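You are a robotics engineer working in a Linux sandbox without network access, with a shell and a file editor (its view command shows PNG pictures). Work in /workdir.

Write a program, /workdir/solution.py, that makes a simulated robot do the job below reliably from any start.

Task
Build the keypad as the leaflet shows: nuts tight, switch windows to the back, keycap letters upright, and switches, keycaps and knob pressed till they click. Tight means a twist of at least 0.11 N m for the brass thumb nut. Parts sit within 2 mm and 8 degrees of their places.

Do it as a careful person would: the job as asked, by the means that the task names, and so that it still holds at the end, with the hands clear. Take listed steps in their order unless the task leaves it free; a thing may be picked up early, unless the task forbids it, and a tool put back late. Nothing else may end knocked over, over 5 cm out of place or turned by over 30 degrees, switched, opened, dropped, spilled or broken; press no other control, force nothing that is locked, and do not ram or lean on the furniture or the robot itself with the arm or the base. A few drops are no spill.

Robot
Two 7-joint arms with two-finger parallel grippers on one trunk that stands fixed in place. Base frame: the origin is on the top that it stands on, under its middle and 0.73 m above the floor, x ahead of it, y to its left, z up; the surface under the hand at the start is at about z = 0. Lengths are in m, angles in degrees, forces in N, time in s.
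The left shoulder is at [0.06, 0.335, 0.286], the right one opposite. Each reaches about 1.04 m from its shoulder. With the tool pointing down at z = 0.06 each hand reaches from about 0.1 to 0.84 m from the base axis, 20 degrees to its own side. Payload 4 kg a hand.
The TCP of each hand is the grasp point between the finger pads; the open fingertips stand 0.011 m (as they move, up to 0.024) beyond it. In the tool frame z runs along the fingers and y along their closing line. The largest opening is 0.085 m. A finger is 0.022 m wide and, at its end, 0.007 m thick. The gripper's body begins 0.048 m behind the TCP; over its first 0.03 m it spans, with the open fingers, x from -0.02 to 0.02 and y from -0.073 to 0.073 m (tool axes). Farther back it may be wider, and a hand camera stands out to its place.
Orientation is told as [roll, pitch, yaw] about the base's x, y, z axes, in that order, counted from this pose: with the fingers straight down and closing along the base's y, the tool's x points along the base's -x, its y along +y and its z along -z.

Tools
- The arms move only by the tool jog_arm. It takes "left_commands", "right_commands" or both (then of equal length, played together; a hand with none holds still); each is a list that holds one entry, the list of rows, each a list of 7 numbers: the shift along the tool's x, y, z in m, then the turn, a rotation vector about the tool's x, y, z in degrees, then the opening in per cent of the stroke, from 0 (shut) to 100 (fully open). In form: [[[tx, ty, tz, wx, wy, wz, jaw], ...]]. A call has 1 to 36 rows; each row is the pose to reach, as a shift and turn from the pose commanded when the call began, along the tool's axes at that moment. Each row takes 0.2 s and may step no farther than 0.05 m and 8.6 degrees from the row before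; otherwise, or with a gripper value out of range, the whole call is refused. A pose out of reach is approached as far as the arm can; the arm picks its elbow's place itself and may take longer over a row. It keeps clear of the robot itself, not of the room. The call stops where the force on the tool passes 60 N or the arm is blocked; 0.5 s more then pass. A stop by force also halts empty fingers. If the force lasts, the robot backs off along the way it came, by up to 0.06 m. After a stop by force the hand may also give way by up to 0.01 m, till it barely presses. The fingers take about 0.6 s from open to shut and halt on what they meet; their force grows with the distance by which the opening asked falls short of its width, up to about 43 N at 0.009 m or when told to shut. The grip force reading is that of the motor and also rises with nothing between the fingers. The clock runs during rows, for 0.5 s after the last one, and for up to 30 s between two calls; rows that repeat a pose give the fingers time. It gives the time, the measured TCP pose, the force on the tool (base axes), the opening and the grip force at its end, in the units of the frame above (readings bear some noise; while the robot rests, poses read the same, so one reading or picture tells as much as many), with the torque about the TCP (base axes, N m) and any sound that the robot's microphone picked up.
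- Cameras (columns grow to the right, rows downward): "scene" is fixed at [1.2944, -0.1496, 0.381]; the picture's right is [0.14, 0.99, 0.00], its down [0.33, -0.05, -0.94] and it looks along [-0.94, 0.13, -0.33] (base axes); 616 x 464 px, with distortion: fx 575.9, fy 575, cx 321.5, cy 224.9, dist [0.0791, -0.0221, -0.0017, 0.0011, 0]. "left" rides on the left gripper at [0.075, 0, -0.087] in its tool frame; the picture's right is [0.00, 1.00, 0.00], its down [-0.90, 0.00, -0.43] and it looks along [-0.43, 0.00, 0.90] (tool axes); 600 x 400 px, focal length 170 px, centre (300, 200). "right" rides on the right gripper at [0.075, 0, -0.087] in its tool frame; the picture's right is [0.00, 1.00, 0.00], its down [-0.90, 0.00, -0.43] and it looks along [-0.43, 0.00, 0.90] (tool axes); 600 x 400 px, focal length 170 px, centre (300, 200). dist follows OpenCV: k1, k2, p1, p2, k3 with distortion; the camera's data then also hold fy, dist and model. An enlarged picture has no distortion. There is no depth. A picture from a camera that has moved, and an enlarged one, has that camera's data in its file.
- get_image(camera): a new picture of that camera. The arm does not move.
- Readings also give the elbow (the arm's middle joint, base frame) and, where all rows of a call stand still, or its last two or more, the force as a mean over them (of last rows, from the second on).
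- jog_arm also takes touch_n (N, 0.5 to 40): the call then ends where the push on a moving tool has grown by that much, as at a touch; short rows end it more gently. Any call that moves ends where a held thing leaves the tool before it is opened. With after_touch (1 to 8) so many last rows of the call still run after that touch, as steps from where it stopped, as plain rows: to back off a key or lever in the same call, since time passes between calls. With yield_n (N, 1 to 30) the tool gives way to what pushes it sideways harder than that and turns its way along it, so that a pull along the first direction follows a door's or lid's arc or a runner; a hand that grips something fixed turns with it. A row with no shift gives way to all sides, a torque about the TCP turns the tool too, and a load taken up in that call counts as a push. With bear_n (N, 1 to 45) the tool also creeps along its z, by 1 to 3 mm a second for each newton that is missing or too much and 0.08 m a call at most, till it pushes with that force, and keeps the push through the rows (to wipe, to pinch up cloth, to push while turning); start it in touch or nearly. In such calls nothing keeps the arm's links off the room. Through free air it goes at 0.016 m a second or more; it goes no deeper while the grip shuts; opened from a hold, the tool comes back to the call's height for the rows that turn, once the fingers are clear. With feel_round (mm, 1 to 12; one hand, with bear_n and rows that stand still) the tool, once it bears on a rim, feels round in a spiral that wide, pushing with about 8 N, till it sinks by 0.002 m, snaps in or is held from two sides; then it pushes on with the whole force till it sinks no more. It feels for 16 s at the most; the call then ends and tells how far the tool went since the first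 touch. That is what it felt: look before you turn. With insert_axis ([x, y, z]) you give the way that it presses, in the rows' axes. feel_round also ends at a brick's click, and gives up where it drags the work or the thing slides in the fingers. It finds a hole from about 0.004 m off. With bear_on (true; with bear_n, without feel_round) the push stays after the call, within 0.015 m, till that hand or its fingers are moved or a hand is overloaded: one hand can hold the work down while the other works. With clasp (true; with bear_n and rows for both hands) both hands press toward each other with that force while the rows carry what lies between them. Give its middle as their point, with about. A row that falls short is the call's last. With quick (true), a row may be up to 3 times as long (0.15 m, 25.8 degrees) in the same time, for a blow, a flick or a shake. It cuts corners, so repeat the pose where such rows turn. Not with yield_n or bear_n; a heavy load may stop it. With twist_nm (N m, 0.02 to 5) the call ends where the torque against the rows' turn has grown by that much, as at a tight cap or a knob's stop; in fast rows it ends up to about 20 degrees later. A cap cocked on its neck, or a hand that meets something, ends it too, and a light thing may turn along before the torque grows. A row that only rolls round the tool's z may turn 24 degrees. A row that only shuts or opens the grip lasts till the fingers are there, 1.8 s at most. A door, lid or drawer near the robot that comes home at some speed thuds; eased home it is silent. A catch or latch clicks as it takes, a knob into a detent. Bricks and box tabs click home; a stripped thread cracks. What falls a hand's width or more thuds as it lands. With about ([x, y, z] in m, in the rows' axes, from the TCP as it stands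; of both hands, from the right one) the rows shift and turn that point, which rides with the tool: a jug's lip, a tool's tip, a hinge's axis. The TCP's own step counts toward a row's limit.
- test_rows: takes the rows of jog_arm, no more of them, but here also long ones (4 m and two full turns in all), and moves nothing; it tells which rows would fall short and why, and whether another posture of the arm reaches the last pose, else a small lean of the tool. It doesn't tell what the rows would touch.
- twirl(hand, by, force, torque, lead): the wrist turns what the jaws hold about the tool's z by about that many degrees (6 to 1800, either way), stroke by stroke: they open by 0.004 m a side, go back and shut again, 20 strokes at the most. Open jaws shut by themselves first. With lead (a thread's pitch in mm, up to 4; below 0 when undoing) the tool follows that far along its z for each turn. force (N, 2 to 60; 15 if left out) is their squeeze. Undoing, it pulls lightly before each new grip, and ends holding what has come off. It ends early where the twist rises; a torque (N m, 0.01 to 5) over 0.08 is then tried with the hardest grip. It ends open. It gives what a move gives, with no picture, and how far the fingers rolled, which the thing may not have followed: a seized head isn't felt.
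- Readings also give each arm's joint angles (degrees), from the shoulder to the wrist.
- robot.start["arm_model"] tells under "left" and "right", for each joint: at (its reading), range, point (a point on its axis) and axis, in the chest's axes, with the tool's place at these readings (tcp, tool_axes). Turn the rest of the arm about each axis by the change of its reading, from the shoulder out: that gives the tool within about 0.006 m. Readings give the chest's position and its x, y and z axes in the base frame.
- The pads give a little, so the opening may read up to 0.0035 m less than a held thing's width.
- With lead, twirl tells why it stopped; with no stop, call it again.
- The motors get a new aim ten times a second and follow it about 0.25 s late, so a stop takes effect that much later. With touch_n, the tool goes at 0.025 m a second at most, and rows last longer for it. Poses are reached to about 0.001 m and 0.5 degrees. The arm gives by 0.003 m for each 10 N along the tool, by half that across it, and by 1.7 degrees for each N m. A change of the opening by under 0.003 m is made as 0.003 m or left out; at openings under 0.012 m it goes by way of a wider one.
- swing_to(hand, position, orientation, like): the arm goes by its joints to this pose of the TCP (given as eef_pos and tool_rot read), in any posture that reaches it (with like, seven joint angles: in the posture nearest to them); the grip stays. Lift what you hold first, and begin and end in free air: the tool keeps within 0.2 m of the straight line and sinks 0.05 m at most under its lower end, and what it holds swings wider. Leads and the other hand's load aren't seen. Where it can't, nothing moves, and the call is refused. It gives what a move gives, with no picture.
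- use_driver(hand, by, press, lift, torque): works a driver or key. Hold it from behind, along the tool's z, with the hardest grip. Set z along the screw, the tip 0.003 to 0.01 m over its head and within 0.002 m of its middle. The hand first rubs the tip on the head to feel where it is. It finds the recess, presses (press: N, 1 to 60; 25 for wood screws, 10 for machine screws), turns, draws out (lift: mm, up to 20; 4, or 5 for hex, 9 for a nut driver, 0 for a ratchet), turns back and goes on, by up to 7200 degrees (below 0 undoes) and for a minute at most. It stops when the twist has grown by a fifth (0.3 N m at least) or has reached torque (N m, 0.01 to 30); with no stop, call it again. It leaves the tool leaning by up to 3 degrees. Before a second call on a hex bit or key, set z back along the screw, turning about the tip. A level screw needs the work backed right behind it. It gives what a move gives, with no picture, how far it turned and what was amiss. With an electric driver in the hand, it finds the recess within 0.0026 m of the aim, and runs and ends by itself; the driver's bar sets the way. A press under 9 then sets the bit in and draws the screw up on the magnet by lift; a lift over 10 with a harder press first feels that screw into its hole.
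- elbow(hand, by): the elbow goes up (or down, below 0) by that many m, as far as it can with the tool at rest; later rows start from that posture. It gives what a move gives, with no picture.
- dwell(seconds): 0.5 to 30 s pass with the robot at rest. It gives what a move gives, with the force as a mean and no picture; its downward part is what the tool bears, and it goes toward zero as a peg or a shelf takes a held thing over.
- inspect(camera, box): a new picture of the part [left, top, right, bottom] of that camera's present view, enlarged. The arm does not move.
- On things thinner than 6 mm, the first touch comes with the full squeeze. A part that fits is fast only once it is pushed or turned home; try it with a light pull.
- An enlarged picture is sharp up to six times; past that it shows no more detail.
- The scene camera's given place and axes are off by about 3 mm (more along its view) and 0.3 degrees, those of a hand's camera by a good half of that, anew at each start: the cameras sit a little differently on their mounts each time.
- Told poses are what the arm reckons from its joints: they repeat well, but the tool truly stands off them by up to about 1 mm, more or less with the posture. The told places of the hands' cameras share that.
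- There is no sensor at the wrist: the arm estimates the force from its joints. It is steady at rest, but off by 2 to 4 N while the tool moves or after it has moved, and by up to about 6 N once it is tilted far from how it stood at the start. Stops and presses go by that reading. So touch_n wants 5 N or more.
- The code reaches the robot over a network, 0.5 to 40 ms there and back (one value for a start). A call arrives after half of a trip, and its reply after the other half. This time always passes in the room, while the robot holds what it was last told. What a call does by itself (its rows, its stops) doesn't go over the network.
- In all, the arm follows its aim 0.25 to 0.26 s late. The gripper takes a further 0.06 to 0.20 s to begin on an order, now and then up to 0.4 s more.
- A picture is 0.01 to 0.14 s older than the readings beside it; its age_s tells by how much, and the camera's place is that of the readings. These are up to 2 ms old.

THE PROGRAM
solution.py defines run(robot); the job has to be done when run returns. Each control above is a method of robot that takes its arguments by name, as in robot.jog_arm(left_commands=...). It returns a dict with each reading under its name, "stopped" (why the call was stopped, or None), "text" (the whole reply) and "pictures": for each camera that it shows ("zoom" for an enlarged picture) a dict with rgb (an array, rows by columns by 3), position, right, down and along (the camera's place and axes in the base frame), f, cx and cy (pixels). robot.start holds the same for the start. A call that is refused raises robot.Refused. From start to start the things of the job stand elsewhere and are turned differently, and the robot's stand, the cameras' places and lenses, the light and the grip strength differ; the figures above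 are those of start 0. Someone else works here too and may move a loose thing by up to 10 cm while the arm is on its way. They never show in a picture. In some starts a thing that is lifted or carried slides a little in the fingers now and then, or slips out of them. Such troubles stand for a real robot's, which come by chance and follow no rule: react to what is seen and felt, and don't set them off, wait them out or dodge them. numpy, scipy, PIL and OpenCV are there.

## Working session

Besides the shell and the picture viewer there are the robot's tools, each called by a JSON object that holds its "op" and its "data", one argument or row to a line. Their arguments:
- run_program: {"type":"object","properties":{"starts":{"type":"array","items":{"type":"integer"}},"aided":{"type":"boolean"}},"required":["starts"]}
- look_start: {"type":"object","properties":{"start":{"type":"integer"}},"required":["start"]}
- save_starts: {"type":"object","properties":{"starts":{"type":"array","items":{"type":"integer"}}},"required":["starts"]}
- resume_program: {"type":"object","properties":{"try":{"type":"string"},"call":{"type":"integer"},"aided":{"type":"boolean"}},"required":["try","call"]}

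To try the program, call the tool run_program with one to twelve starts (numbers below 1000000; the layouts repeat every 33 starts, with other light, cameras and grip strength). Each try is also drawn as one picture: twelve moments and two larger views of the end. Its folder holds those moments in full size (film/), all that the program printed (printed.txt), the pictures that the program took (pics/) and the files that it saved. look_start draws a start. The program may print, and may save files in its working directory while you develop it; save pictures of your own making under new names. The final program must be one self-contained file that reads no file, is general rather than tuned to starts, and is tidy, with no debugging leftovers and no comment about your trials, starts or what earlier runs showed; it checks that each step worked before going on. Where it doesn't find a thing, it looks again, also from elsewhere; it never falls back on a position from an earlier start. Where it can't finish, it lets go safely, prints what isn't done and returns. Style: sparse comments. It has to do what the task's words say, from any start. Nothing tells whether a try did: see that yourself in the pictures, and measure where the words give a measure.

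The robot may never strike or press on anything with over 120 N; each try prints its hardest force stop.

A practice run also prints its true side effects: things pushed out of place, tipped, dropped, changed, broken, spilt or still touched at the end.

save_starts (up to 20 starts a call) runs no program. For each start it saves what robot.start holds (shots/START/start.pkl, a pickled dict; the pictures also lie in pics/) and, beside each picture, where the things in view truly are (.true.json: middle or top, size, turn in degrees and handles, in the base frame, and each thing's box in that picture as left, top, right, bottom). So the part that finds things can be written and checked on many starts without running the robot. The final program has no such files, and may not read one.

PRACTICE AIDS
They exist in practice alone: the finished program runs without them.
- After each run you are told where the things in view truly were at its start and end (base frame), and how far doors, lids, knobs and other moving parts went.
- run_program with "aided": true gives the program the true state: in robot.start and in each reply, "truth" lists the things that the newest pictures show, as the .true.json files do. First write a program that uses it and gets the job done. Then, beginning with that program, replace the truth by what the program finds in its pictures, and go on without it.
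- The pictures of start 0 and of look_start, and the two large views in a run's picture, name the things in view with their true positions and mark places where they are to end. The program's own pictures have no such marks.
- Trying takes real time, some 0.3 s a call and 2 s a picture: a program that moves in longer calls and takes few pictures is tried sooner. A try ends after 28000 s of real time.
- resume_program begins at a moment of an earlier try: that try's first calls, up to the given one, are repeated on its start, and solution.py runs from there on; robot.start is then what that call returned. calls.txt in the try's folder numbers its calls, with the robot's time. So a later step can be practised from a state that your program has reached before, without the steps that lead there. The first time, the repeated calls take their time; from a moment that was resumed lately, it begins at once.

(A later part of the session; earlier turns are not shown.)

```bash
cd /workdir/dev; cat src/00_head.py src/05_boxes.py src/30_arm.py
```

```text
"""Builds the keypad: board, plate, two thumb nuts, five switches, five keycaps, knob.

Poses are 4x4 matrices in metres. A part's frame has its origin in the middle of its
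underside, x to the keypad's right, y to its back and z up.
"""
import itertools
from collections import namedtuple
from contextlib import suppress
from functools import cache
from operator import itemgetter

import cv2
import numpy as np
from scipy.sparse.csgraph import dijkstra
from scipy.spatial import ConvexHull
from scipy.spatial.transform import Rotation

cv2.setNumThreads(1)

MM = 1e-3
HANDS = ("left", "right")
X, Y, Z = np.eye(3)
DOWN = np.diag([-1.0, 1.0, -1.0, 1.0])
first = itemgetter(0)


class Trouble(Exception):
    """A step did not go as planned."""


# ---------------------------------------------------------------- poses

def pose(p=(0, 0, 0), R=None):
    T = np.eye(4)
    T[:3, 3] = p
    if R is not None:
        T[:3, :3] = R
    return T


def shift(x=0.0, y=0.0, z=0.0):
    return pose((x, y, z))


def rot(vector):
    return cv2.Rodrigues(np.asarray(vector, float))[0]


def turn(axis, degrees):
    return pose(R=rot(np.asarray(axis) * np.radians(degrees)))


def rotvec(R):
    return Rotation.from_matrix(R[:3, :3]).as_rotvec()


def inv(T):
    return pose(-T[:3, :3].T @ T[:3, 3], T[:3, :3].T)


def apply(T, points):
    return np.asarray(points) @ T[:3, :3].T + T[:3, 3]


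def norm(v):
    return np.sqrt(np.sum(np.square(v), axis=-1))


def unit(v):
    return v / np.maximum(norm(v), 1e-12)[..., None]


def ramp(value, low, high):
    return np.clip((value - low) / (high - low), 0, 1)


def wrap(degrees, period=360):
    return (degrees + period / 2) % period - period / 2


def angle(a, b):
    return np.degrees(np.arccos(np.clip(np.dot(a, b), -1, 1)))


def apart(A, B):
    return norm(A[:3, 3] - B[:3, 3]), np.degrees(norm(rotvec(inv(A) @ B)))


def heading(T):
    return np.degrees(np.arctan2(T[1, 0], T[0, 0]))


def flat(x, y, z, yaw):
    return shift(x, y, z) @ turn(Z, yaw)


def swing(a, b):
    """Rotation vector of the shortest turn from direction a to direction b."""
    axis = np.cross(a, b)
    if norm(axis) < 1e-9:
        axis = np.cross(a, Y if abs(a[1]) < 0.9 else X)
    return unit(axis) * np.radians(angle(a, b))


def nudged(T, step, pivot):
    """T shifted by step[:3] and turned by step[3:] about its own point pivot."""
    R = rot(step[3:]) @ T[:3, :3]
    return pose(apply(T, pivot) + step[:3] - R @ pivot, R)
# ---------------------------------------------------------------- clearance

def bulk(x, y, z, radius=0.0):
    """A rounded box from its ranges in mm: a pose whose last row holds half sizes and radius."""
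    ranges = np.array([r if np.ndim(r) else (-r, r) for r in (x, y, z)]) * MM
    box = pose(ranges.mean(1))
    box[3] = [*np.ptp(ranges, axis=1) / 2, radius * MM]
    return box


def rod(a, b, radius):
    box = pose((a + b) / 2, rot(swing(Z, unit(b - a))))
    box[3] = [0, 0, norm(b - a) / 2, radius * MM]
    return box


def placed(T, boxes, margin=0.0):
    boxes = np.reshape(boxes, (-1, 4, 4))
    moved = np.broadcast_to(boxes, T.shape[:-2] + boxes.shape).copy()
    moved[..., :3, :] = T[..., None, :3, :3] @ boxes[:, :3]
    moved[..., :3, 3] += T[..., None, :3, 3]
    moved[..., 3, 3] += margin
    return moved


def joined(*sets):
    return np.concatenate([np.reshape(boxes, (-1, 4, 4)) for boxes in sets])


def hull(box):
    ways = np.array(list(itertools.product((-1, 0, 1), repeat=3)))
    return apply(box, (ways[ways.all(1), None] * box[3, :3] + unit(ways) * box[3, 3]).reshape(-1, 3))


def covered(points, boxes, margin=0.0):
    """Which points lie over or under one of the boxes."""
    return np.any([np.all(np.abs(apply(inv(box), points))[..., :2] < box[3, :2] + margin, -1) for box in boxes], 0)


def lowest(boxes):
    return (boxes[..., 2, 3] - np.sum(np.abs(boxes[..., 2, :3]) * boxes[..., 3, :3], -1) - boxes[..., 3, 3]).min(-1)


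def gaps(boxes, others, enough):
    """For each of the other boxes, its least gap to the first ones, told up to enough."""
    boxes, others = joined(boxes), joined(others)
    local = np.einsum("jki,njk->nji", others[:, :3, :3], boxes[:, None, :3, 3] - others[:, :3, 3])
    outside = local - np.clip(local, -others[:, 3, :3], others[:, 3, :3])
    i, j = np.nonzero(norm(outside) - (norm(boxes[:, 3, :3]) + boxes[:, 3, 3])[:, None] - others[:, 3, 3] < enough)
    A, B = boxes[i], others[j]
    a, b = A[:, :3, :3].transpose(0, 2, 1), B[:, :3, :3].transpose(0, 2, 1)
    axes = np.concatenate([a, b, np.cross(a[:, :, None], b[:, None]).reshape(-1, 9, 3), outside[i, j, None] @ b], 1)
    axes = unit(axes + 1e-9)
    along = np.abs(axes @ (A - B)[:, :3, 3:]) - sum(np.abs(axes @ C[:, :3, :3]) @ C[:, 3, :3, None] for C in (A, B))
    least = np.full(len(others), enough)
    np.minimum.at(least, j, along.max((1, 2)) - A[:, 3, 3] - B[:, 3, 3])
    return least


def clearance(boxes, others, enough=0.01):
    return gaps(boxes, others, enough).min()
# ---------------------------------------------------------------- the arms

STROKE = 0.085
GIVE = 0.6 * MM
TIGHT = 0.2
UPPER_ARM, FOREARM, WRIST = 0.4208, 0.3143, 0.3095
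POST_REACH = 0.104
COLUMN = joined([bulk(0, 0, (-50, 200), 49), bulk((-54, 0), 28, (0, 115)), bulk(0, 0, (230, 286), 56)])
CAMERA = shift(0.0757, 0, -0.087) @ turn(Y, -25.5) @ turn(Z, 90)


def about(axis, radians):
    """Batched rotations about coordinate axis 1 (y) or 2 (z)."""
    K = np.cross(np.eye(3), np.eye(3)[axis])
    radians = np.asarray(radians)[..., None, None]
    return np.eye(3) + np.sin(radians) * K + (1 - np.cos(radians)) * K @ K


def hand_bulk(opening, closed=None):
    """The hand's boxes in the tool frame, over the fingers' way from one opening to another."""
    closed = opening if closed is None else closed
    tip, near, far = fingertip(closed) / MM, closed / 2 / MM, opening / 2 / MM
    fingers = [bulk(x, (side * near, side * (far + out)), (tip - high, tip - low))
               for x, out, low, high in ((8.5, 7, 0, 3), (11, 7, 2.5, 38), (7.5, 13.5, 6.5, 40), (20, 30, 40, 75))
               for side in (1, -1)]
    return joined(fingers, [bulk(20, 73, (-95, -48), 3), bulk((66, 98), 13, (-116, -82), 4),
                            bulk((-54, 66), 15, (-119, -81), 3), bulk((38, 82), 45, (-170, -133), 5),
                            bulk(0, 0, (-310, -125), 52)])


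def heard(reply, *sounds):
    return any(sound in str(reply.get("heard")) for sound in sounds)


class Arm:
    def __init__(self, robot, name, readings):
        self.robot, self.name, self.readings = robot, name, readings
        self.side = 1 if name == "left" else -1
        model = robot.start["arm_model"][name]
        chest = pose(readings["chest position"], np.transpose(readings["chest axes"]))
        points, axes = apply(chest, model["point"]), unit(np.array(model["axis"]) @ chest[:3, :3].T)
        self.first, self.limits = np.array(model["at"]), np.array(model["range"])
        self.first_tool = chest @ pose(model["tcp"], Rotation.from_matrix(np.transpose(model["tool_axes"])).as_matrix())
        self.lines = np.stack([np.c_[points, np.ones(7)], np.c_[axes, np.zeros(7)]], 2)
        self.twists = np.zeros((7, 4, 4))
        self.twists[:, :3, :3] = np.cross(np.eye(3), axes[:, None])
        self.twists[:, :3, 3] = np.cross(points, axes)
        self.shoulder = np.r_[points[0, :2], points[1, 2]]
        self.column = placed(pose(self.shoulder * [1, 1, 0]), COLUMN)
        self.links = rod(0.62 * points[1] + 0.38 * points[3], points[3], 62), rod(points[3], points[5], 58)
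        self.mount, self.mounts, self.white = np.eye(4), [], np.ones(3)
        self.aim, self.asked, self.busy, self.settled = self.tool, STROKE, False, True
        self.load = self.hold = self.width = self.empty = self.popped_at = None

    @property
    def tool(self):
        R = Rotation.from_euler("xyz", self.read("tool_rot"), degrees=True).as_matrix()
        return pose(self.read("eef_pos"), R) @ DOWN

    @property
    def joints(self):
        return self.read("joint angles")

    @property
    def opening(self):
        return float(self.read("gripper_width"))

    def read(self, what):
        return np.array(self.readings[f"{self.name}_{what}"], float)

    def frames(self, joints):
        """How each link has moved since the start; the last entry is the tool's pose."""
        a = np.radians(joints - self.first)[..., None, None]
        steps = np.eye(4) + np.sin(a) * self.twists + (1 - np.cos(a)) * (self.twists @ self.twists)
        frames = list(itertools.accumulate(np.moveaxis(steps, -3, 0), np.matmul))
        return np.array(frames + [frames[-1] @ self.first_tool])

    def follow(self, joints, T):
        """The joints after the least motion that brings the tool to a pose nearby."""
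        for _ in range(30):
            frames = self.frames(joints)
            error = np.r_[T[:3, 3] - frames[7, :3, 3], rotvec(T @ inv(frames[7]))]
            if norm(error) < 1e-4:
                return joints
            points, axes = np.moveaxis((frames[:7] @ self.lines)[:, :3], 2, 0)
            J = np.c_[np.cross(axes, frames[7, :3, 3] - points), axes].T
            step = np.degrees(J.T @ np.linalg.solve(J @ J.T + 1e-5 * np.eye(6), error))
            joints = joints + step * min(1, 8 / np.abs(step).max())
        return np.full(7, np.nan)

    def leeway(self, joints):
        return np.nan_to_num(np.minimum(joints - self.limits[:, 0], self.limits[:, 1] - joints), nan=-99)

    def postures(self, T):
        """Rough joint angles for tool poses, for each swivel of the elbow and bend of the wrist that clears the post."""
        swivel = np.radians([0, 20, -20, 40, -40] * 2)
        bend = np.repeat([1, -1], 5)
        T = T[..., None, :, :]
        span = T[..., :3, 3] - WRIST * T[..., :3, 2] - self.shoulder
        with np.errstate(invalid="ignore"):
            q4 = np.arccos((norm(span) ** 2 - UPPER_ARM ** 2 - FOREARM ** 2) / (2 * UPPER_ARM * FOREARM))
        upper = (about(2, np.arctan2(span[..., 1], span[..., 0])) @ about(1, np.arccos(unit(span)[..., 2]))
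                 @ about(2, swivel) @ about(1, -np.arctan2(FOREARM * np.sin(q4), UPPER_ARM + FOREARM * np.cos(q4))))
        wrist = np.swapaxes(upper @ about(1, q4), -1, -2) @ T[..., :3, :3] @ about(2, np.pi)

        def angles(R, sign):
            return (np.arctan2(sign * R[..., 1, 2], sign * R[..., 0, 2]), sign * np.arccos(np.clip(R[..., 2, 2], -1, 1)),
                    np.arctan2(sign * R[..., 2, 1], -sign * R[..., 2, 0]))

        joints = np.stack(np.broadcast_arrays(*angles(upper, -np.sign(upper[..., 2, 0])), q4, *angles(wrist, bend)), -1)
        elbow, end = (self.shoulder + UPPER_ARM * upper[..., 2])[..., :2], (self.shoulder + span)[..., :2]
        along = np.clip(np.sum(end * (end - elbow), -1) / norm(end - elbow) ** 2, 0, 1)
        joints[norm(end + along[..., None] * (elbow - end)) < POST_REACH] = np.nan
        return np.degrees(joints) * [-self.side, 1, self.side, 1, self.side, 1, self.side]

    def reach(self, *poses):
        """The cost of passing through some poses in one posture (inf: it can't), and the joints at the first."""
        joints = np.array([self.postures(T) for T in poses])
        leeway = self.leeway(joints)
        cost = (np.sum(np.maximum(1 - leeway / [90, 25, 40, 22, 40, 25, 50], 0) ** 2, -1) * 4
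                + (joints[..., 2] / 50) ** 2 + (joints[..., 4] / 100) ** 2).max(0)
        cost[(leeway.min((0, -1)) < 4) | ~(np.ptp(joints, axis=0)[..., :6].max(-1) < 50)] = np.inf
        cost[~(np.ptp(joints[..., 6], axis=0) < 150)] = np.inf
        best = cost.argmin(-1)
        return cost.min(-1), np.take_along_axis(joints[0], best[..., None, None], -2)[..., 0, :]

    def bulk(self, joints, hand=None):
        frames = self.frames(joints)
        if hand is None:
            hand = joined(hand_bulk(self.opening), placed(self.hold, self.load.bulk) if self.load else [])
        return joined(placed(frames[2], self.links[0]), placed(frames[4], self.links[1]), placed(frames[7], hand))

    def call(self, control, **arguments):
        reply = getattr(self.robot, control)(**arguments)
        self.readings.update(reply)
        self.settled = False
        if heard(reply, "pop"):
            self.popped_at = apply(self.tool, fingertip(self.opening) * Z)
        if self.load and (self.opening < self.empty or "left the tool" in reply["text"]):
            lost, self.load, self.aim = self.load, None, self.tool
            raise lost.missing(self.tool @ self.hold)
        return reply

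    def jog(self, poses, openings=None, **options):
        """Rows count from the pose last commanded, so that pose is kept in aim."""
        rows = [[*step[:3, 3], *np.degrees(rotvec(step)), 100 * opening / STROKE]
                for step, opening in zip(inv(self.aim) @ poses, openings or itertools.repeat(self.asked))]
        reply = self.call("jog_arm", **{f"{self.name}_commands": [np.round(rows, 6).tolist()]}, **options)
        way, self.aim = unit((poses[-1] - self.aim)[:3, 3]), poses[-1]
        if reply["stopped"]:
            self.aim = pose(way * (way @ (self.tool - self.aim)[:3, 3])) @ self.aim
        off, turned = apart(self.aim, self.tool)
        if off > 2.5 * MM + GIVE * norm(self.read("contact_force")) or turned > 3:
            self.aim = self.tool
        return reply

    def move(self, T, pace=0.02, **options):
        """A straight move; pace is the length of a row."""
        way = inv(self.aim) @ T
        rows = int(np.clip(np.ceil(max(norm(way[:3, 3]) / pace, np.degrees(norm(rotvec(way))) / 6)), 1, 36))
        return self.jog([self.aim @ pose(way[:3, 3] * u, rot(rotvec(way) * u)) for u in np.arange(1, rows + 1) / rows],
                        **options)

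    def rolled(self, degrees):
        return [self.aim @ turn(Z, a) for a in np.linspace(0, degrees, int(abs(degrees) / 23) + 2)]

    def roll(self, degrees):
        return self.jog(self.rolled(degrees)[1:])

    def spin(self, degrees, opening):
        """Two quick strokes that turn what stands between the fingers."""
        way = self.rolled(degrees)
        return self.jog((way + way[::-1]) * 2, ([opening] * len(way) + [self.asked] * len(way)) * 2)

    def tighten(self, degrees):
        """One stroke with feeling; tells whether the twist rose to TIGHT."""
        start = self.aim
        reply = self.call("twirl", hand=self.name, by=float(degrees), lead=PITCH / MM, torque=TIGHT)
        self.aim = self.tool
        self.roll(heading(inv(self.aim) @ start))
        return "torque asked" in reply["text"]

    def grip(self, opening):
        self.asked = min(opening, STROKE)
        return self.jog([self.aim] * 2)

    def take(self, part, width):
        self.grip(width - 0.01 if width > 0.04 else 0)
        self.load, self.width, self.empty = part, width, 0.6 * self.asked + 0.4 * width

    def swing(self, joints, T=None):
        T = self.frames(joints)[7] if T is None else T
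        angles = Rotation.from_matrix((T @ DOWN)[:3, :3]).as_euler("xyz", degrees=True)
        try:
            reply = self.call("swing_to", hand=self.name, position=T[:3, 3].tolist(), orientation=angles.tolist(),
                              like=joints.tolist())
            self.aim = self.tool if reply["stopped"] else T
        except self.robot.Refused:
            way = self.frames(np.linspace(self.joints, joints, int(np.abs(joints - self.joints).max() / 20) + 2))[7]
            for waypoint in [*way[1:-1], T]:
                reply = self.move(waypoint)
                if reply["stopped"]:
                    break
        if reply["stopped"] or apart(self.tool, T)[0] > 0.01:
            raise Trouble(f"the {self.name} arm did not get through")

    def picture(self, zoom=1, centre=(300, 200)):
        if not self.settled:
            self.jog([self.aim])
            self.settled = True
        half = np.array([300, 200]) / zoom
        centre = np.clip(np.round(centre), half, (600, 400) - half)
        reply = self.robot.inspect(camera=self.name, box=np.r_[centre - half, centre + half].tolist())
        return View(reply["pictures"]["zoom"], self.mount, self.white, self.tool, self.opening)

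    def look(self, point, zoom=6):
        seen = apply(inv(self.tool @ CAMERA), point)
        return self.picture(zoom, (300, 200) + 170 * seen[:2] / max(seen[2], MM))

    def balance(self, point):
        """Takes the table around a point for a middle grey."""
        self.white = self.white * np.median(self.look(point, 3.5).rgb, axis=(0, 1)) / 128

    def calibrate(self):
        """Finds the camera's seat from where it sees the open finger pads."""
        view = self.look(apply(self.tool, -5 * MM * Z), 3)
        view.free[:], view.place = 1, view.told
        pads, agreement = fit(pads_shape(STROKE + 0.1 * MM), self.tool, [view], (4, 4, 4, 0.2, 0.2, 0.2), 6 * MM)
        self.mounts.append((agreement, inv(view.told) @ self.tool @ inv(pads) @ view.told))
        best = max(agreement for agreement, _ in self.mounts)
        good = np.array([mount for agreement, mount in self.mounts if agreement > best - 0.1])
        self.mount = pose(np.median(good[:, :3, 3], 0), Rotation.from_matrix(good[:, :3, :3]).mean().as_matrix())
```

```bash
cd /workdir/dev; cat src/40_bench.py src/45_survey.py
```

```text
# ---------------------------------------------------------------- getting about

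BACK, UP = shift(z=-0.05), shift(z=0.045)
TABLE = bulk(3000, 3000, (-200, 0))
POST = joined([bulk(20, 20, (-40, 15), 32), bulk(0, 0, (0, 70), 45), bulk((-95, 76), 26, (85, 107), 6),
               bulk(0, 0, (0, 1500), 32)])


class Bench:
    """The arms, what is known to stand around them, and the ways in between."""

    def __init__(self, robot):
        self.robot = robot
        readings = dict(robot.start)
        self.arms = [Arm(robot, name, readings) for name in HANDS]
        self.parts = kit()
        self.base = self.parts[0]
        self.fixtures = {"robot": joined(POST, *[arm.column for arm in self.arms])}
        self.area = np.array([(-0.1, -0.72), (1.05, 0.72)])
        self.spots, self.tried = [], []

    def other(self, arm):
        return self.arms[arm is self.arms[0]]

    def obstacles(self, without=None):
        parts = [placed(part.at, part.bulk) for part in self.parts if part.at is not None and part is not without]
        spots = [placed(pose(spot.point), bulk(6, 6, 6, 7)) for spot in self.spots if spot.strength > 0.4]
        return joined(TABLE, *self.fixtures.values(), *parts, *spots)

    def route(self, arm, goal, obstacles):
        """Joint waypoints to the goal and the room that they sweep, or None."""
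        def raised(joints, height):
            T = arm.frames(joints)[7]
            lift, outward = max(height - T[2, 3], 0), (T[:3, 3] - arm.shoulder) * [1, 1, 0]
            return arm.follow(joints, pose(lift * (Z - unit(outward) * (norm(outward) - 0.4))) @ T)

        def sweep(i, j):
            path = np.linspace(nodes[i], nodes[j], int(lengths[i, j] / 4))
            tcp = arm.frames(path)[7, :, :3, 3]
            if (norm(tcp - np.linspace(tcp[0], tcp[-1], len(tcp))).max() > 0.17
                    or tcp[:, 2].min() < tcp[[0, -1], 2].min() - 0.035):
                return None
            swept = arm.bulk(path)
            return swept if clearance(swept, obstacles) > (first_gap if i == 0 else 0.008) - 0.002 else None

        start = arm.joints
        first_gap = clearance(arm.bulk(start), obstacles, 0.008)
        nodes = [raised(joints, height) for height in (0.1, 0.17, 0.26, 0.36) for joints in (start, (start + goal) / 2, goal)]
        nodes += [arm.follow(joints, pose(0.07 * way + 0.03 * Z) @ arm.frames(joints)[7])
                  for way in (X, -X, Y, -Y) for joints in (start, goal)]
        nodes += [joints + (-out, -lift, 0, fold, 0, 0, 0) for joints in np.linspace(start, goal, 5)
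                  for out, lift, fold in ((20, 8, 0), (50, 20, 0), (0, 15, 0), (0, 40, 0), (0, 45, 25))]
        nodes += [np.array([bearing, 8, 0, 98, 0, 74, joints[6]]) for bearing in (0, 30) for joints in (start, goal)]
        nodes = np.array([start, goal] + [joints for joints in nodes if arm.leeway(joints).min() > 3])
        lengths = np.abs(nodes[:, None] - nodes).max(2) + norm(nodes[:, None, :4] - nodes[:, :4]) / 2 + 20
        checked = {}
        while True:
            before = dijkstra(lengths, indices=0, return_predecessors=True)[1]
            if before[1] < 0:
                return None
            chain = [1]
            while chain[0]:
                chain.insert(0, before[chain[0]])
            legs = list(zip(chain, chain[1:]))
            for leg in legs:
                if leg not in checked:
                    checked[leg] = sweep(*leg)
                if checked[leg] is None:
                    lengths[leg] = np.inf
                    break
            else:
                return nodes[chain[1:]], joined(*[checked[leg] for leg in legs])

    def park(self, arm, room):
        """Takes an arm up and out of the given room."""
        other = self.other(arm)
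        obstacles = joined(self.obstacles(), other.bulk(other.joints))
        options = []
        for (lean, elbow, wrist), bearing in itertools.product(
                ((8, 98, 74), (0, 85, 60), (-20, 100, 50), (28, 45, 102)), (-25, 0, -60, -90, 12, 25)):
            joints = np.array([bearing, lean, 0, elbow, 0, wrist, np.clip(arm.joints[6], -90, 90)])
            gap = clearance(arm.bulk(joints), room, 0.1)
            if gap > 0 and clearance(arm.bulk(joints), obstacles, 0.012) >= 0.012:
                options.append((np.abs(joints - arm.joints).max() / 4000 - gap, joints))
        for _, joints in sorted(options, key=first):
            way = self.route(arm, joints, obstacles)
            if way:
                return self.drive(arm, way[0])
        raise Trouble(f"the {arm.name} arm can't make way")

    def drive(self, arm, waypoints, T=None):
        for k, joints in enumerate(waypoints, 1):
            arm.swing(joints, T if k == len(waypoints) else None)

    def travel(self, arm, T, joints):
        """Brings the tool to a pose in free air, in about the given posture."""
        goal = arm.follow(joints, T)
        other = self.other(arm)
        obstacles = joined(self.obstacles(), placed(np.eye(4), other.bulk(other.joints), 5 * MM) if other.busy else [])
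        way = arm.leeway(goal).min() > 1 and self.route(arm, goal, obstacles)
        if not way:
            self.tried += [T, T @ inv(BACK), inv(UP) @ T] * 3
            raise Trouble(f"the {arm.name} arm has no free way")
        room = joined(way[1], placed(shift(z=-0.06), arm.bulk(goal)))
        if not other.busy and clearance(other.bulk(other.joints), room, 0.04) < 0.04:
            try:
                self.park(other, room)
            except Trouble:
                self.park(arm, other.bulk(other.joints))
                raise
        self.drive(arm, way[0], T)

    def staleness(self, tools, reach):
        """A cost for tool poses like those that have been tried in vain."""
        return sum(np.exp(-(norm(tools[..., :3, 3] - T[:3, 3]) / reach) ** 2
                          - 3 * np.sum((tools - T)[..., :3, :3] ** 2, (-1, -2))) for T in self.tried)

    def vantage(self, point, distance):
        """Takes a hand to where its camera faces a point, if it can from a new side; gives that arm."""
        options = []
        for arm in self.arms:
            across = unit(np.cross(point - arm.shoulder, Z))
            for lean, farther in itertools.product((0, 20, 40, 55, -20), (0, 0.06, 0.14)):
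                T = np.array([pose(point) @ turn(across, lean) @ turn(Z, yaw) @ DOWN @ shift(z=0.1 - distance - farther)
                              for yaw in range(0, 360, 30)])
                cost, joints = arm.reach(T)
                cost += np.abs(joints - arm.joints).max(1) / 60 + abs(lean) / 12 + farther * 35 + 6 * self.staleness(T, 0.04)
                options += [(c, arm, t, q) for c, t, q in zip(cost, T, joints) if c < np.inf]
        obstacles = self.obstacles()
        for _, arm, T, joints in sorted(options, key=first):
            if clearance(arm.bulk(joints), obstacles, 0.02) >= 0.02:
                self.tried.append(T)
                self.travel(arm, T, joints)
                return arm
        raise Trouble("no hand can look there")
# ---------------------------------------------------------------- finding things

STATIONS = [((34, 0, 0, 95, 0, 85, 146), (45, 45)), ((22.5, 18, 0, 75, 0, 87, 67.5), (90,))]
LEVEL = (5, 5, 0.1, 0.03, 0.03, 5)


class Finder(Bench):
    def survey(self):
        """Looks the table over from high up."""
        arms, views = sorted(self.arms, key=lambda arm: arm.side * arm.tool[1, 3]), []
        fresh = "leaflet" not in self.fixtures
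        for arm in arms if fresh else ():
            arm.move(shift(z=0.36 - arm.aim[2, 3]) @ arm.aim, 0.03)
        for joints, rolls in STATIONS:
            for arm in arms:
                self.travel(arm, arm.frames(np.array(joints))[7], np.array(joints))
                arm.grip(STROKE)
            for arm, roll in itertools.product(arms, (0, *rolls)):
                if roll:
                    arm.roll(-arm.side * roll)
                if not arm.mounts:
                    arm.balance((0.25, 0, 0))
                if fresh:
                    arm.calibrate()
                views += [arm.picture(2, (column, 105)) for column in (150, 450)]
        if fresh:
            self.find_room(views)
        self.read_chart(views, self.area)

    def find_room(self, views):
        leaflet, score = Chart(views, 0.006, self.area).leaflet(self.fixtures["robot"])
        if score < 1.4 - 0.2 * self.base.tries:
            raise Trouble("the leaflet is not to be seen")
        wall = turn(Z, 90 * round(heading(leaflet) / 90))
        wall = wall @ shift(y=max(wall[:3, 1] @ leaflet[:3, 3] + WALL, self.arms[0].shoulder[1] + 0.09))
        self.fixtures.update(leaflet=placed(leaflet, LEAFLET, 3 * MM), wall=placed(wall, bulk(3000, (0, 500), (0, 2000))))
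        before = np.sort(apply(wall, [(-9, -9, 0), (9, 0, 0)])[:, :2], 0)
        self.area = Chart(views, 0, np.clip(self.area, *before)).table(self.tall())

    def tall(self):
        return joined(placed(np.eye(4), self.fixtures["robot"], -2 * MM), self.fixtures["leaflet"])

    def read_chart(self, views, area):
        """Places the large things that are not yet known, and lists the small ones in the area."""
        chart, tall = Chart(views, 0.013, area), self.tall()
        grey = chart.layer(lambda view: view.grey, tall)
        shade = grey / (cv2.medianBlur(np.uint8(np.nan_to_num(np.clip(grey, 0, 255), nan=128)), 121) + 1.0)
        dark = ramp(shade, 1, 0.35) * (chart.layer(lambda view: view.saturation) < 0.3)
        if "block" not in self.fixtures:
            found = [(score * agreement, placed(T, BLOCK)) for guess, score in chart.oblongs(dark, block_shape(), 0.3)
                     for T, agreement in [fit(block_shape(), guess, views, LEVEL, 8 * MM)]]
            self.fixtures["block"] = max(found, key=first)[1] if found else joined([])
            bars = [(1 / 3, *(np.c_[box[:2, 3] - box[3, :2], box[:2, 3] + box[3, :2]] / MM)) for box in REST]
            rest, score = chart.match(chart.layer(lambda view: view.likeness("wood"), tall), bars)
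            self.fixtures["rest"] = placed(rest, REST if score > 0.35 else [])
        dark[covered(chart.points, self.fixtures["block"], 4 * MM)] = 0
        layers = dark, chart.layer(lambda view: view.likeness("green"), tall), ramp(shade, 1.05, 1.25)
        for part, layer, least in zip(self.parts, layers, (0.22, 0.4, 0.4)):
            if part.at is None:
                found = [(score * agreement / 2 ** sum(norm(T[:2, 3] - point[:2]) < 0.04 for point in part.not_at), T)
                         for guess, score in chart.oblongs(layer, part.shape, least)
                         for agreement, T in [self.catch(part, self.put_down(part, guess), views)]]
                part.at, part.known = max(found, key=first)[1] if found else None, False
        low = Chart(views, 0.008, area)
        for paint in (*KEYS, "metal"):
            alike = {"red": ["dark"], "yellow": ["dark", "brass"], "metal": PAINTS}.get(paint, []) + [paint]
            hidden = [placed(part.at, part.bulk) for part in self.parts if part.at is not None and part.paint in alike]
            hidden = joined(tall, placed(np.eye(4), joined(self.fixtures["rest"] if "dark" in alike else [], *hidden), 3 * MM))
            self.note((chart if paint == "metal" else low).spots(paint, hidden))

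    def note(self, spots):
        for new in spots:
            same = [spot for spot in self.spots if spot.paint == new.paint and norm((spot.point - new.point)[:2]) < 0.008]
            self.spots = [spot for spot in self.spots if spot not in same] + [max([new] + same, key=lambda spot: spot.strength)]

    def slabs(self, part):
        """The things that the part may be lying on."""
        large = [p for p in self.parts[:3] if p.at is not None and p is not part and (part.small or p.mounted)]
        return joined(self.fixtures["block"], self.fixtures["rest"], *[placed(p.at, p.bulk[0]) for p in large])

    def levels(self, part, T, reach):
        middle = apply(T, part.shape.middle)
        levels = [0] + [box[2, 3] + box[3, 2] for box in self.slabs(part) if covered(middle, [box], reach)]
        if self.base.at is not None and norm((apply(self.base.at, part.seat[:3, 3]) - middle)[:2]) < 6 * MM:
            levels += [part.seat[2, 3] + part.proud] * self.parts[2].mounted
        return levels

    def put_down(self, part, T):
        return shift(z=max(self.levels(part, T, 0.045 * (part.kind == "plate"))) - part.foot(T)) @ T

    def refine(self, part, T, views):
        """Fits a loose part freely, then as lying squarely if that suits the pictures about as well."""
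        screens = [(p.shape, p.at) for p in self.parts if p is not part and p.at is not None and (p.known or p.mounted)
                   and norm(p.middle - T[:3, 3]) < p.shape.half[0] + part.shape.half[0] + 0.012]
        if part is self.base:
            return fit(part.detail, T, views, LEVEL, screens=screens)
        free, agreement = fit(part.shape, T, views, (6, 6, 8, 15, 15, 10), screens=screens)
        sunk = part.foot(free) < -MM
        for seed, most in ((free, 12 + 10 * sunk if part.small else 2.5), (T, 0.5 * part.known)):
            tip = min((swing(seed[:3, :3] @ rest[2, :3], Z) for rest in part.rests), key=norm)
            square = nudged(seed, np.r_[0, 0, 0, tip], part.shape.middle)
            drop = min((level - part.foot(square) for level in self.levels(part, seed, part.shape.half[0])), key=abs)
            if np.degrees(norm(tip)) < most and -6 * MM < drop < 16 * MM:
                sight = unit((views[-1].place - seed)[:3, 3])
                square, as_square = fit(part.shape, pose(drop * sight / sight[2]) @ square, views, LEVEL,
                                        MM if seed is free else 3 * MM, screens=screens)
                if as_square > agreement - (0.3 if sunk or part.small and seed is free and norm(tip) < 0.07 else 0.15):
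                    return square, as_square
        return free, agreement

    def catch(self, part, T, views):
        """Fits a large part from a rough guess."""
        spread = LEVEL if part is self.base else (9, 9, 9, 15, 6, 6)
        return self.refine(part, fit(part.shape, T, views, spread, 14 * MM, T[:3, :3])[0], views)[::-1]

    def locate(self, part, views):
        """Where a large part lies and which way round, or None if the pictures leave that in doubt."""
        found, steps = [], np.linspace(-15, 15, 21) * MM
        moves = np.array([flat(x, y, 0, yaw) for x in steps for y in steps for yaw in range(-6, 7)])
        for guess in (part.at, part.at @ turn(Z, 180)):
            fits = [max((self.catch(part, guess @ shift(x), views) for x in (0, -0.01, 0.01)), key=first)]
            poses = fits[0][1] @ moves
            fits += [self.refine(part, T, views)[::-1] for T in poses[np.argsort(contrast(part.shape, poses, views))[-12:]]]
            found.append(max(((agreement * contrast(part.shape, T[None], views)[0], agreement, T) for agreement, T in fits),
                             key=first))
        (second, *_), (best, agreement, T) = sorted(found, key=first)
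        return T if agreement > 0.55 and best > 1.2 * second else None

    def identify(self, candidates, point, view):
        """Which of the small parts lies near the point, and how; None if none does."""
        def rated(part, T):
            T, agreement = self.refine(part, T, [view])
            area, share = patches[part].rate(part.shape, T)
            return area * agreement * (1 + 0.1 * T[:2, 2] @ part.laid_to), min(agreement, share), part, T

        patches, found = {part: Patch(view, point, part.paint) for part in candidates}, []
        for upright in (True, False):
            for part in candidates:
                level = max(self.levels(part, pose(point), 0))
                leaning = [part.lying(tilt, side) for tilt in (40, 70) for side in part.sides]
                guesses = [flat(*point[:2], level, yaw) @ rest for rest in (part.rests[:1] if upright else leaning + part.rests[1:])
                           for yaw in range(0, 1 if len(part.twins) > 1 and abs(rest[2, 2]) > 0.99 else 360, 18)]
                found += [rated(part, T) for T in patches[part].likeliest(part.shape, guesses, 2 if upright else 8)]
            *_, part, T = max(found, key=first)
            turned = [read_letter(part, T, view)] if part.kind == "keycap" else [T @ turn(Z, side) for side in part.sides]
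            if len(part.twins) > 1:
                turned.insert(0, nudged(T, np.r_[0, 0, 0, np.pi * T[:3, 0]], part.shape.middle))
            _, quality, part, T = max((rated(part, T) for T in turned), key=first)
            if quality > (0.7 if upright else 0.56):
                return part, T
        return None

    def views(self, arm, part, T):
        if part.small:
            return [arm.look(apply(T, part.shape.middle))]
        return [arm.look(apply(T, part.shape.middle + x * X), 3.5) for x in (-0.07, 0, 0.07)]

    def find(self, part):
        """Looks for a loose part until it has been seen from close by."""
        if part.known or self.search(part):
            return
        (x0, y0), (x1, y1) = self.area
        last = [] if part.missed_at is None else [part.missed_at]
        grid = [np.array([x, y, 0]) for y in np.linspace(y0 + 0.15, y1 - 0.15, 4) for x in np.arange(0.18, x1 - 0.1, 0.3)]
        for place in last + [None] + last + grid:
            with suppress(Trouble):
                self.survey() if place is None else self.rummage(part, place)
            if self.search(part):
                return
        part.tries += 4
        raise Trouble(f"the {part.name} is not to be found")

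    def rummage(self, part, place):
        """Looks round a place. Where the part went missing, its paint counts even if it may be another thing's."""
        views = [self.vantage(place, 0.3).look(place, 1.8)]
        area = np.clip([place[:2] - 0.17, place[:2] + 0.17], *self.area)
        self.read_chart(views, area)
        if part.small and place is part.missed_at:
            keypad, seat = placed(self.base.at, self.base.bulk[0]), apply(self.base.at @ part.seat, part.shape.middle)
            points = [spot.point for level in (0.008, 0.03) for spot in Chart(views, level, area).spots(part.hue, self.tall())
                      if covered(spot.point, keypad) == (level > 0.01)]
            points += [seat] if norm(seat - place) < 0.04 else []
            self.note(Spot(point, part.hue, 0.3 - norm(point - place)) for point in points)

    def search(self, part):
        if part.small:
            for spot in sorted(self.spots, key=lambda spot: -spot.strength):
                if spot.paint == part.hue and spot in self.spots and not part.known:
                    self.study(spot)
        elif part.at is not None:
            T = None
            with suppress(Trouble):
                T = self.locate(part, self.views(self.vantage(part.middle, 0.24), part, part.at)[::2])
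            if T is None:
                part.not_at.append(part.middle)
                part.missed_at = part.middle
            else:
                part.not_at.clear()
            part.at, part.known = T, T is not None
        return part.known

    def study(self, spot):
        """Finds out from close by what a spot is."""
        paints = [spot.paint] + ["brass"] * (spot.paint == "yellow")
        loose = sorted((part for part in self.parts[3:] if part.paint in paints and not part.mounted), key=lambda p: p.known)
        try:
            view = self.vantage(spot.point, 0.19).look(spot.point)
        finally:
            self.spots.remove(spot)
        found = loose and self.identify(list({part.kind: part for part in loose[::-1]}.values()), spot.point, view)
        if found and not self.inside_keypad(*found):
            part, part.at = found
            part.known = True
            self.spots = [spot for spot in self.spots if norm((spot.point - part.middle)[:2]) > 0.012]

    def inside_keypad(self, part, T):
        mounted = [placed(p.at, p.bulk) for p in self.parts if p.mounted and (p.small or p is self.base)]
        return clearance(placed(pose(apply(T, part.shape.middle)), bulk(0, 0, 0)), joined(mounted[0][0], *mounted[1:])) < MM

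    def forget(self, part):
        """Has a loose part looked at anew before it is handled."""
        part.missed_at, part.laid_to, part.known = part.middle, part.at[:2, 2], False
        if part.small:
            self.spots.append(Spot(part.middle, part.hue, 9))
            part.at = None

    def review(self, arm, part):
        """Checks that a loose part still lies where it was seen. If it was found there anew, a poor view doesn't count."""
        views = self.views(arm, part, part.at)
        for box in self.slabs(part) if part.small else ():
            ends = apply(inv(box), [part.middle, views[0].place[:3, 3]])
            if not np.any((ends.min(0) > box[3, :3]) | (ends.max(0) < -box[3, :3])):
                views[0].cover(hull(box))
        T, quality = self.refine(part, part.at, views)
        if part.small:
            quality = min(quality, Patch(views[0], part.middle, part.paint).rate(part.shape, T)[1])
        if quality > 0.55:
            part.at = T
        elif part.missed_at is None or norm((part.middle - part.missed_at)[:2]) > 2 * MM:
            raise part.missing(part.at)
```

```bash
cd /workdir/dev; cat src/50_handle.py
```

```text
# ---------------------------------------------------------------- picking and placing

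PLAY = 4 * MM
Stance = namedtuple("Stance", "cost arm at grip width play joints")


class Handler(Finder):
    def crowding(self, stance, part, obstacles):
        """A cost for how near the hand comes to things; inf if it would touch any."""
        T, opening = stance.at @ stance.grip, stance.width + 2 * stance.play
        hand, around = hand_bulk(opening, max(stance.width - 2 * MM, 0)), hand_bulk(opening, stance.width + 2 * MM)
        near = gaps(placed(T, hand), obstacles, 3 * MM)
        if (near.min() < 0.1 * MM or not stance.arm.load and clearance(placed(stance.grip, around), part.bulk) < 0.5 * MM
                or clearance(placed(np.array([T @ BACK, UP @ T]), hand), obstacles) < 0.009
                or clearance(stance.arm.bulk(stance.joints, []), obstacles) < 0.01):
            return np.inf
        return np.sum((1 - near / (3 * MM)) ** 2)

    def cheapest(self, part, arms, poses, grips, widths, costs, play, onward=lambda arm, i, k: 0):
        """The best way for a hand to hold a part in one of some poses, or None."""
        tools, obstacles, options, best = poses[:, None] @ grips, self.obstacles(part), [], None
        costs = costs + np.where(lowest(placed(tools, hand_bulk(max(widths) + 2 * play, max(widths)))) > 0.6 * MM, 0, np.inf)
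        i, k = np.nonzero(np.isfinite(costs))
        for arm in arms:
            T = tools[i, k]
            cost, joints = arm.reach(T, T @ BACK, UP @ T)
            cost += costs[i, k] + np.abs(joints - arm.joints).max(-1) / 200 + self.staleness(T, 0.01)
            options += [(cost[n], arm, n, joints[n]) for n in np.flatnonzero(np.isfinite(cost))]
        limit = np.inf
        for cost, arm, n, joints in sorted(options, key=first):
            if cost >= limit:
                break
            stance = Stance(cost, arm, poses[i[n]], grips[k[n]], widths[k[n]], play, joints)
            cost += self.crowding(stance, part, obstacles)
            cost += onward(arm, i[n], k[n]) if cost < limit else 0
            if cost < limit:
                T = tools[i[n], k[n]]
                path = np.array([arm.follow(joints, each) for each in (T, T @ BACK, UP @ T)])
                if arm.leeway(path).min() > 3 and clearance(arm.bulk(path, []), obstacles) >= 0.01:
                    limit, best = cost, stance._replace(cost=cost)
        return best

    def seating(self, arm, part, grip, width):
        """How a hand with this grip brings the part onto its seat, or None."""
        if part is self.base or angle(grip[:3, 2], -Z) > 15:
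            return None
        return self.cheapest(part, [arm], self.base.at @ part.seat @ part.twins, grip[None], [width], 0, MM)

    def releases(self, poses, grips, width):
        """For each pose with each grip, how far the part would fall when let go of, and the cost."""
        tools = poses[:, None] @ grips
        tilt, lean = np.degrees(np.arccos(np.clip(np.broadcast_arrays(poses[:, None, 2, 2], -tools[..., 2, 2]), -1, 1)))
        fall = np.maximum(0.8 * MM - lowest(placed(tools, hand_bulk(width + 2 * PLAY, width))), 0)
        level = np.abs(tools[..., 2, 1]) < 0.15
        return fall, np.where(level & (fall < 4 * MM), tilt / 5 + (lean / 45) ** 2 + fall / MM, np.inf)

    def grasps(self, part):
        """Two finders of grasps for a part at a pose: with one it goes straight to its seat, with the other aside."""
        @cache
        def seating(arm, k):
            stance = self.seating(arm, part, part.grips[k], part.widths[k])
            return stance.cost if stance else np.inf

        def straight(T, play):
            return self.cheapest(part, self.arms, T @ part.twins, part.grips, part.widths,
                                 np.where(part.straight, part.costs, np.inf), play, lambda arm, i, k: seating(arm, k))

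        def aside(T, play):
            costs = part.costs + self.releases(part.ways_down, part.grips, part.widths.max())[1].min(0)
            return self.cheapest(part, self.arms, T @ part.twins, part.grips, part.widths, costs, play)

        return straight, aside

    def plan(self, part):
        for play, grasp in itertools.product((PLAY, 1.5 * MM), self.grasps(part)):
            if stance := grasp(part.at, play):
                return stance
        return part.small and self.snatching(part)

    def snatching(self, part):
        """Any grasp that gets a small part out of a tight place, with the pads on its outermost corners."""
        options = []
        for yaw in range(0, 360, 10):
            corners = apply(turn(Z, -yaw) @ part.at, part.shape.corners) / MM
            y = corners[:, 1]
            outer = corners[(y > y.max() - 0.3) | (y < y.min() + 0.3)]
            middle, (length, width, height) = (outer.min(0) + outer.max(0)) / 2, np.ptp(outer, axis=0)
            grips = pinches(width, (0,), middle, (length / 2 + 2, height / 2), range(-60, 61, 15), (1.5, 3, 4.5, 6), OFFSETS)
            options += [(inv(part.at) @ turn(Z, yaw) @ grip, width * MM, 3 * cost + length) for grip, _, cost in grips]
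        return self.cheapest(part, self.arms, part.at[None], *map(np.array, zip(*options)), 2 * MM)

    def approach(self, arm, T, joints):
        off, turned = apart(arm.aim, T)
        if off < 0.01 and turned < 10:
            arm.move(T)
        else:
            self.travel(arm, T, joints)

    def pick(self, part):
        for spot in [spot for spot in self.spots if norm(spot.point - part.middle) < 0.04 and spot.strength > 0.4]:
            if spot in self.spots:
                self.study(spot)
        for _ in range(3):
            stance, before = self.plan(part), part.at
            if not stance:
                self.forget(part)
                raise Trouble(f"no hand can take the {part.name}")
            arm, tool = stance.arm, stance.at @ stance.grip
            arm.grip(stance.width + 2 * stance.play)
            self.approach(arm, tool @ BACK, stance.joints)
            self.review(arm, part)
            moved = part.at @ inv(before)
            off, turned = apart(tool, moved @ tool)
            if off < 3 * MM and turned < 6:
                break
        tool = moved @ tool
        arm.move(tool, 0.005, touch_n=12)
        if MM < (inv(arm.tool) @ tool)[2, 3] < 2.5 * MM:
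            arm.move(pose((tool - arm.tool)[:3, 3]) @ tool)
        if (inv(arm.tool) @ tool)[2, 3] > 1.5 * MM or apart(arm.tool, tool)[0] > 2.5 * MM:
            self.tried += [tool] * 3
            arm.move(tool @ BACK, 0.008)
            self.forget(part)
            self.rummage(part, part.missed_at)
            raise Trouble(f"the fingers met something at the {part.name}")
        self.tried.append(tool)
        arm.take(part, stance.width)
        arm.hold = pose((inv(arm.tool) @ tool)[:3, 3] * [1, 0, 1]) @ inv(stance.grip)
        part.at, part.known = None, False
        arm.move(UP @ tool, 0.008)
        self.check_hold(arm)
        return arm

    def check_hold(self, arm, least=0.4):
        """Measures how the part sits in the fingers."""
        part, guess = arm.load, arm.tool @ arm.hold
        views, axes, pinch = self.views(arm, part, guess), arm.tool[:3, :3], apply(inv(arm.hold), 0.02 * Z)
        T, agreement = fit(part.detail, guess, views, (2, 0.3, 1, 0.5, 3, 0.5), 1.5 * MM, axes)
        if agreement < 0.75:
            loose = (8, 0.03, 8, 1, 40, 1)
            for x, z, pitch in itertools.product((0, -3, 3), (0, 4), (0, -20, 20)):
                start = nudged(guess, np.r_[axes @ (x, 0, z) * MM, np.radians(pitch) * axes[:, 1]], pinch)
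                start = fit(part.shape, start, views, loose, 4 * MM, axes)[0]
                slid, better = fit(part.detail, guess, views, loose, 2 * MM, axes, start=start)
                better -= 0.1 + apart(guess, slid)[1] / 300
                if better > agreement:
                    T, agreement = slid, better
        if agreement < least:
            raise Trouble(f"the {part.name} sits badly in the fingers")
        arm.hold = inv(arm.tool) @ T

    def sites(self, part):
        """Free poses on the table that both hands reach, each with a cost."""
        points = np.array([(x, y, 0) for x in np.arange(0.2, 0.65, 0.015) for y in np.arange(-0.3, 0.31, 0.015)])
        obstacles, (length, depth, _) = self.obstacles(part)[1:], part.shape.half
        spine = [(x * (length - depth), 0, 0.01) for x in ((0,) if part.small else np.linspace(-1, 1, 5))]
        for yaw in range(0, 180, 20):
            laid = points + apply(turn(Z, yaw), spine)[:, None]
            room = np.min([norm(np.maximum(np.abs(apply(inv(box), laid)) - box[3, :3], 0)) - box[3, 3]
                           for box in obstacles], (0, 1)) - depth
            cost = 100 * np.maximum(0.05 - room, 0) + 10 * norm(points - (0.4, 0, 0))
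            cost[room < 0.008] = np.inf
            for _ in range(5):
                k = cost.argmin()
                if cost[k] < np.inf:
                    yield from ((flat(*points[k], yaw + back), cost[k]) for back in (0, 180))
                cost[norm(points - points[k]) < 0.06] = np.inf

    def put_aside(self, arm, suits=None):
        """Lays the held part down, as nearly upright as the grip allows, and best where it can go on to its seat."""
        def onward(arm, i, k):
            if suits:
                return 0 if suits(poses[i]) else np.inf
            return 0 if poses[i, 2, 2] < 0.8 or straight(pose(poses[i, :3, 3] * (1, 1, 0)) @ turn(Z, heading(poses[i])), PLAY) else 2.5

        part, grip, obstacles = arm.load, inv(arm.hold)[None], self.obstacles()[1:]
        ways = np.array([*part.ways_down, part.grounded(DOWN @ arm.hold)])
        falls, costs = (column[:, 0] for column in self.releases(ways, grip, arm.width))
        costs[-1] = 100 if part.small or np.isinf(costs[0]) else np.inf
        options = [(site @ shift(z=fall) @ T, cost + more + 2 * (site @ T)[0, 2]) for site, more in self.sites(part)
                   for T, fall, cost in zip(ways, falls, costs) if cost < np.inf
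                   and (part.small or clearance(placed(site @ T, part.bulk), obstacles) > 0.007)]
        poses, costs = np.array([T for T, _ in options]), np.array([[cost] for _, cost in options])
        straight = self.grasps(part)[0]
        stance = options and self.cheapest(part, [arm], poses, grip, [arm.width], costs, PLAY, onward)
        if not stance:
            raise Trouble(f"there is no room for the {part.name}")
        self.approach(arm, UP @ stance.at @ stance.grip, stance.joints)
        self.check_hold(arm, 0)
        arm.move(shift(z=-0.5 * MM) @ stance.at @ inv(arm.hold), 0.004, touch_n=10)
        self.let_go(arm, stance.at, PLAY)
        self.forget(part)

    def let_go(self, arm, T, play):
        arm.grip(arm.width + 2 * play)
        arm.load.at, arm.load = T, None
        arm.move(arm.aim @ BACK, 0.008)
```

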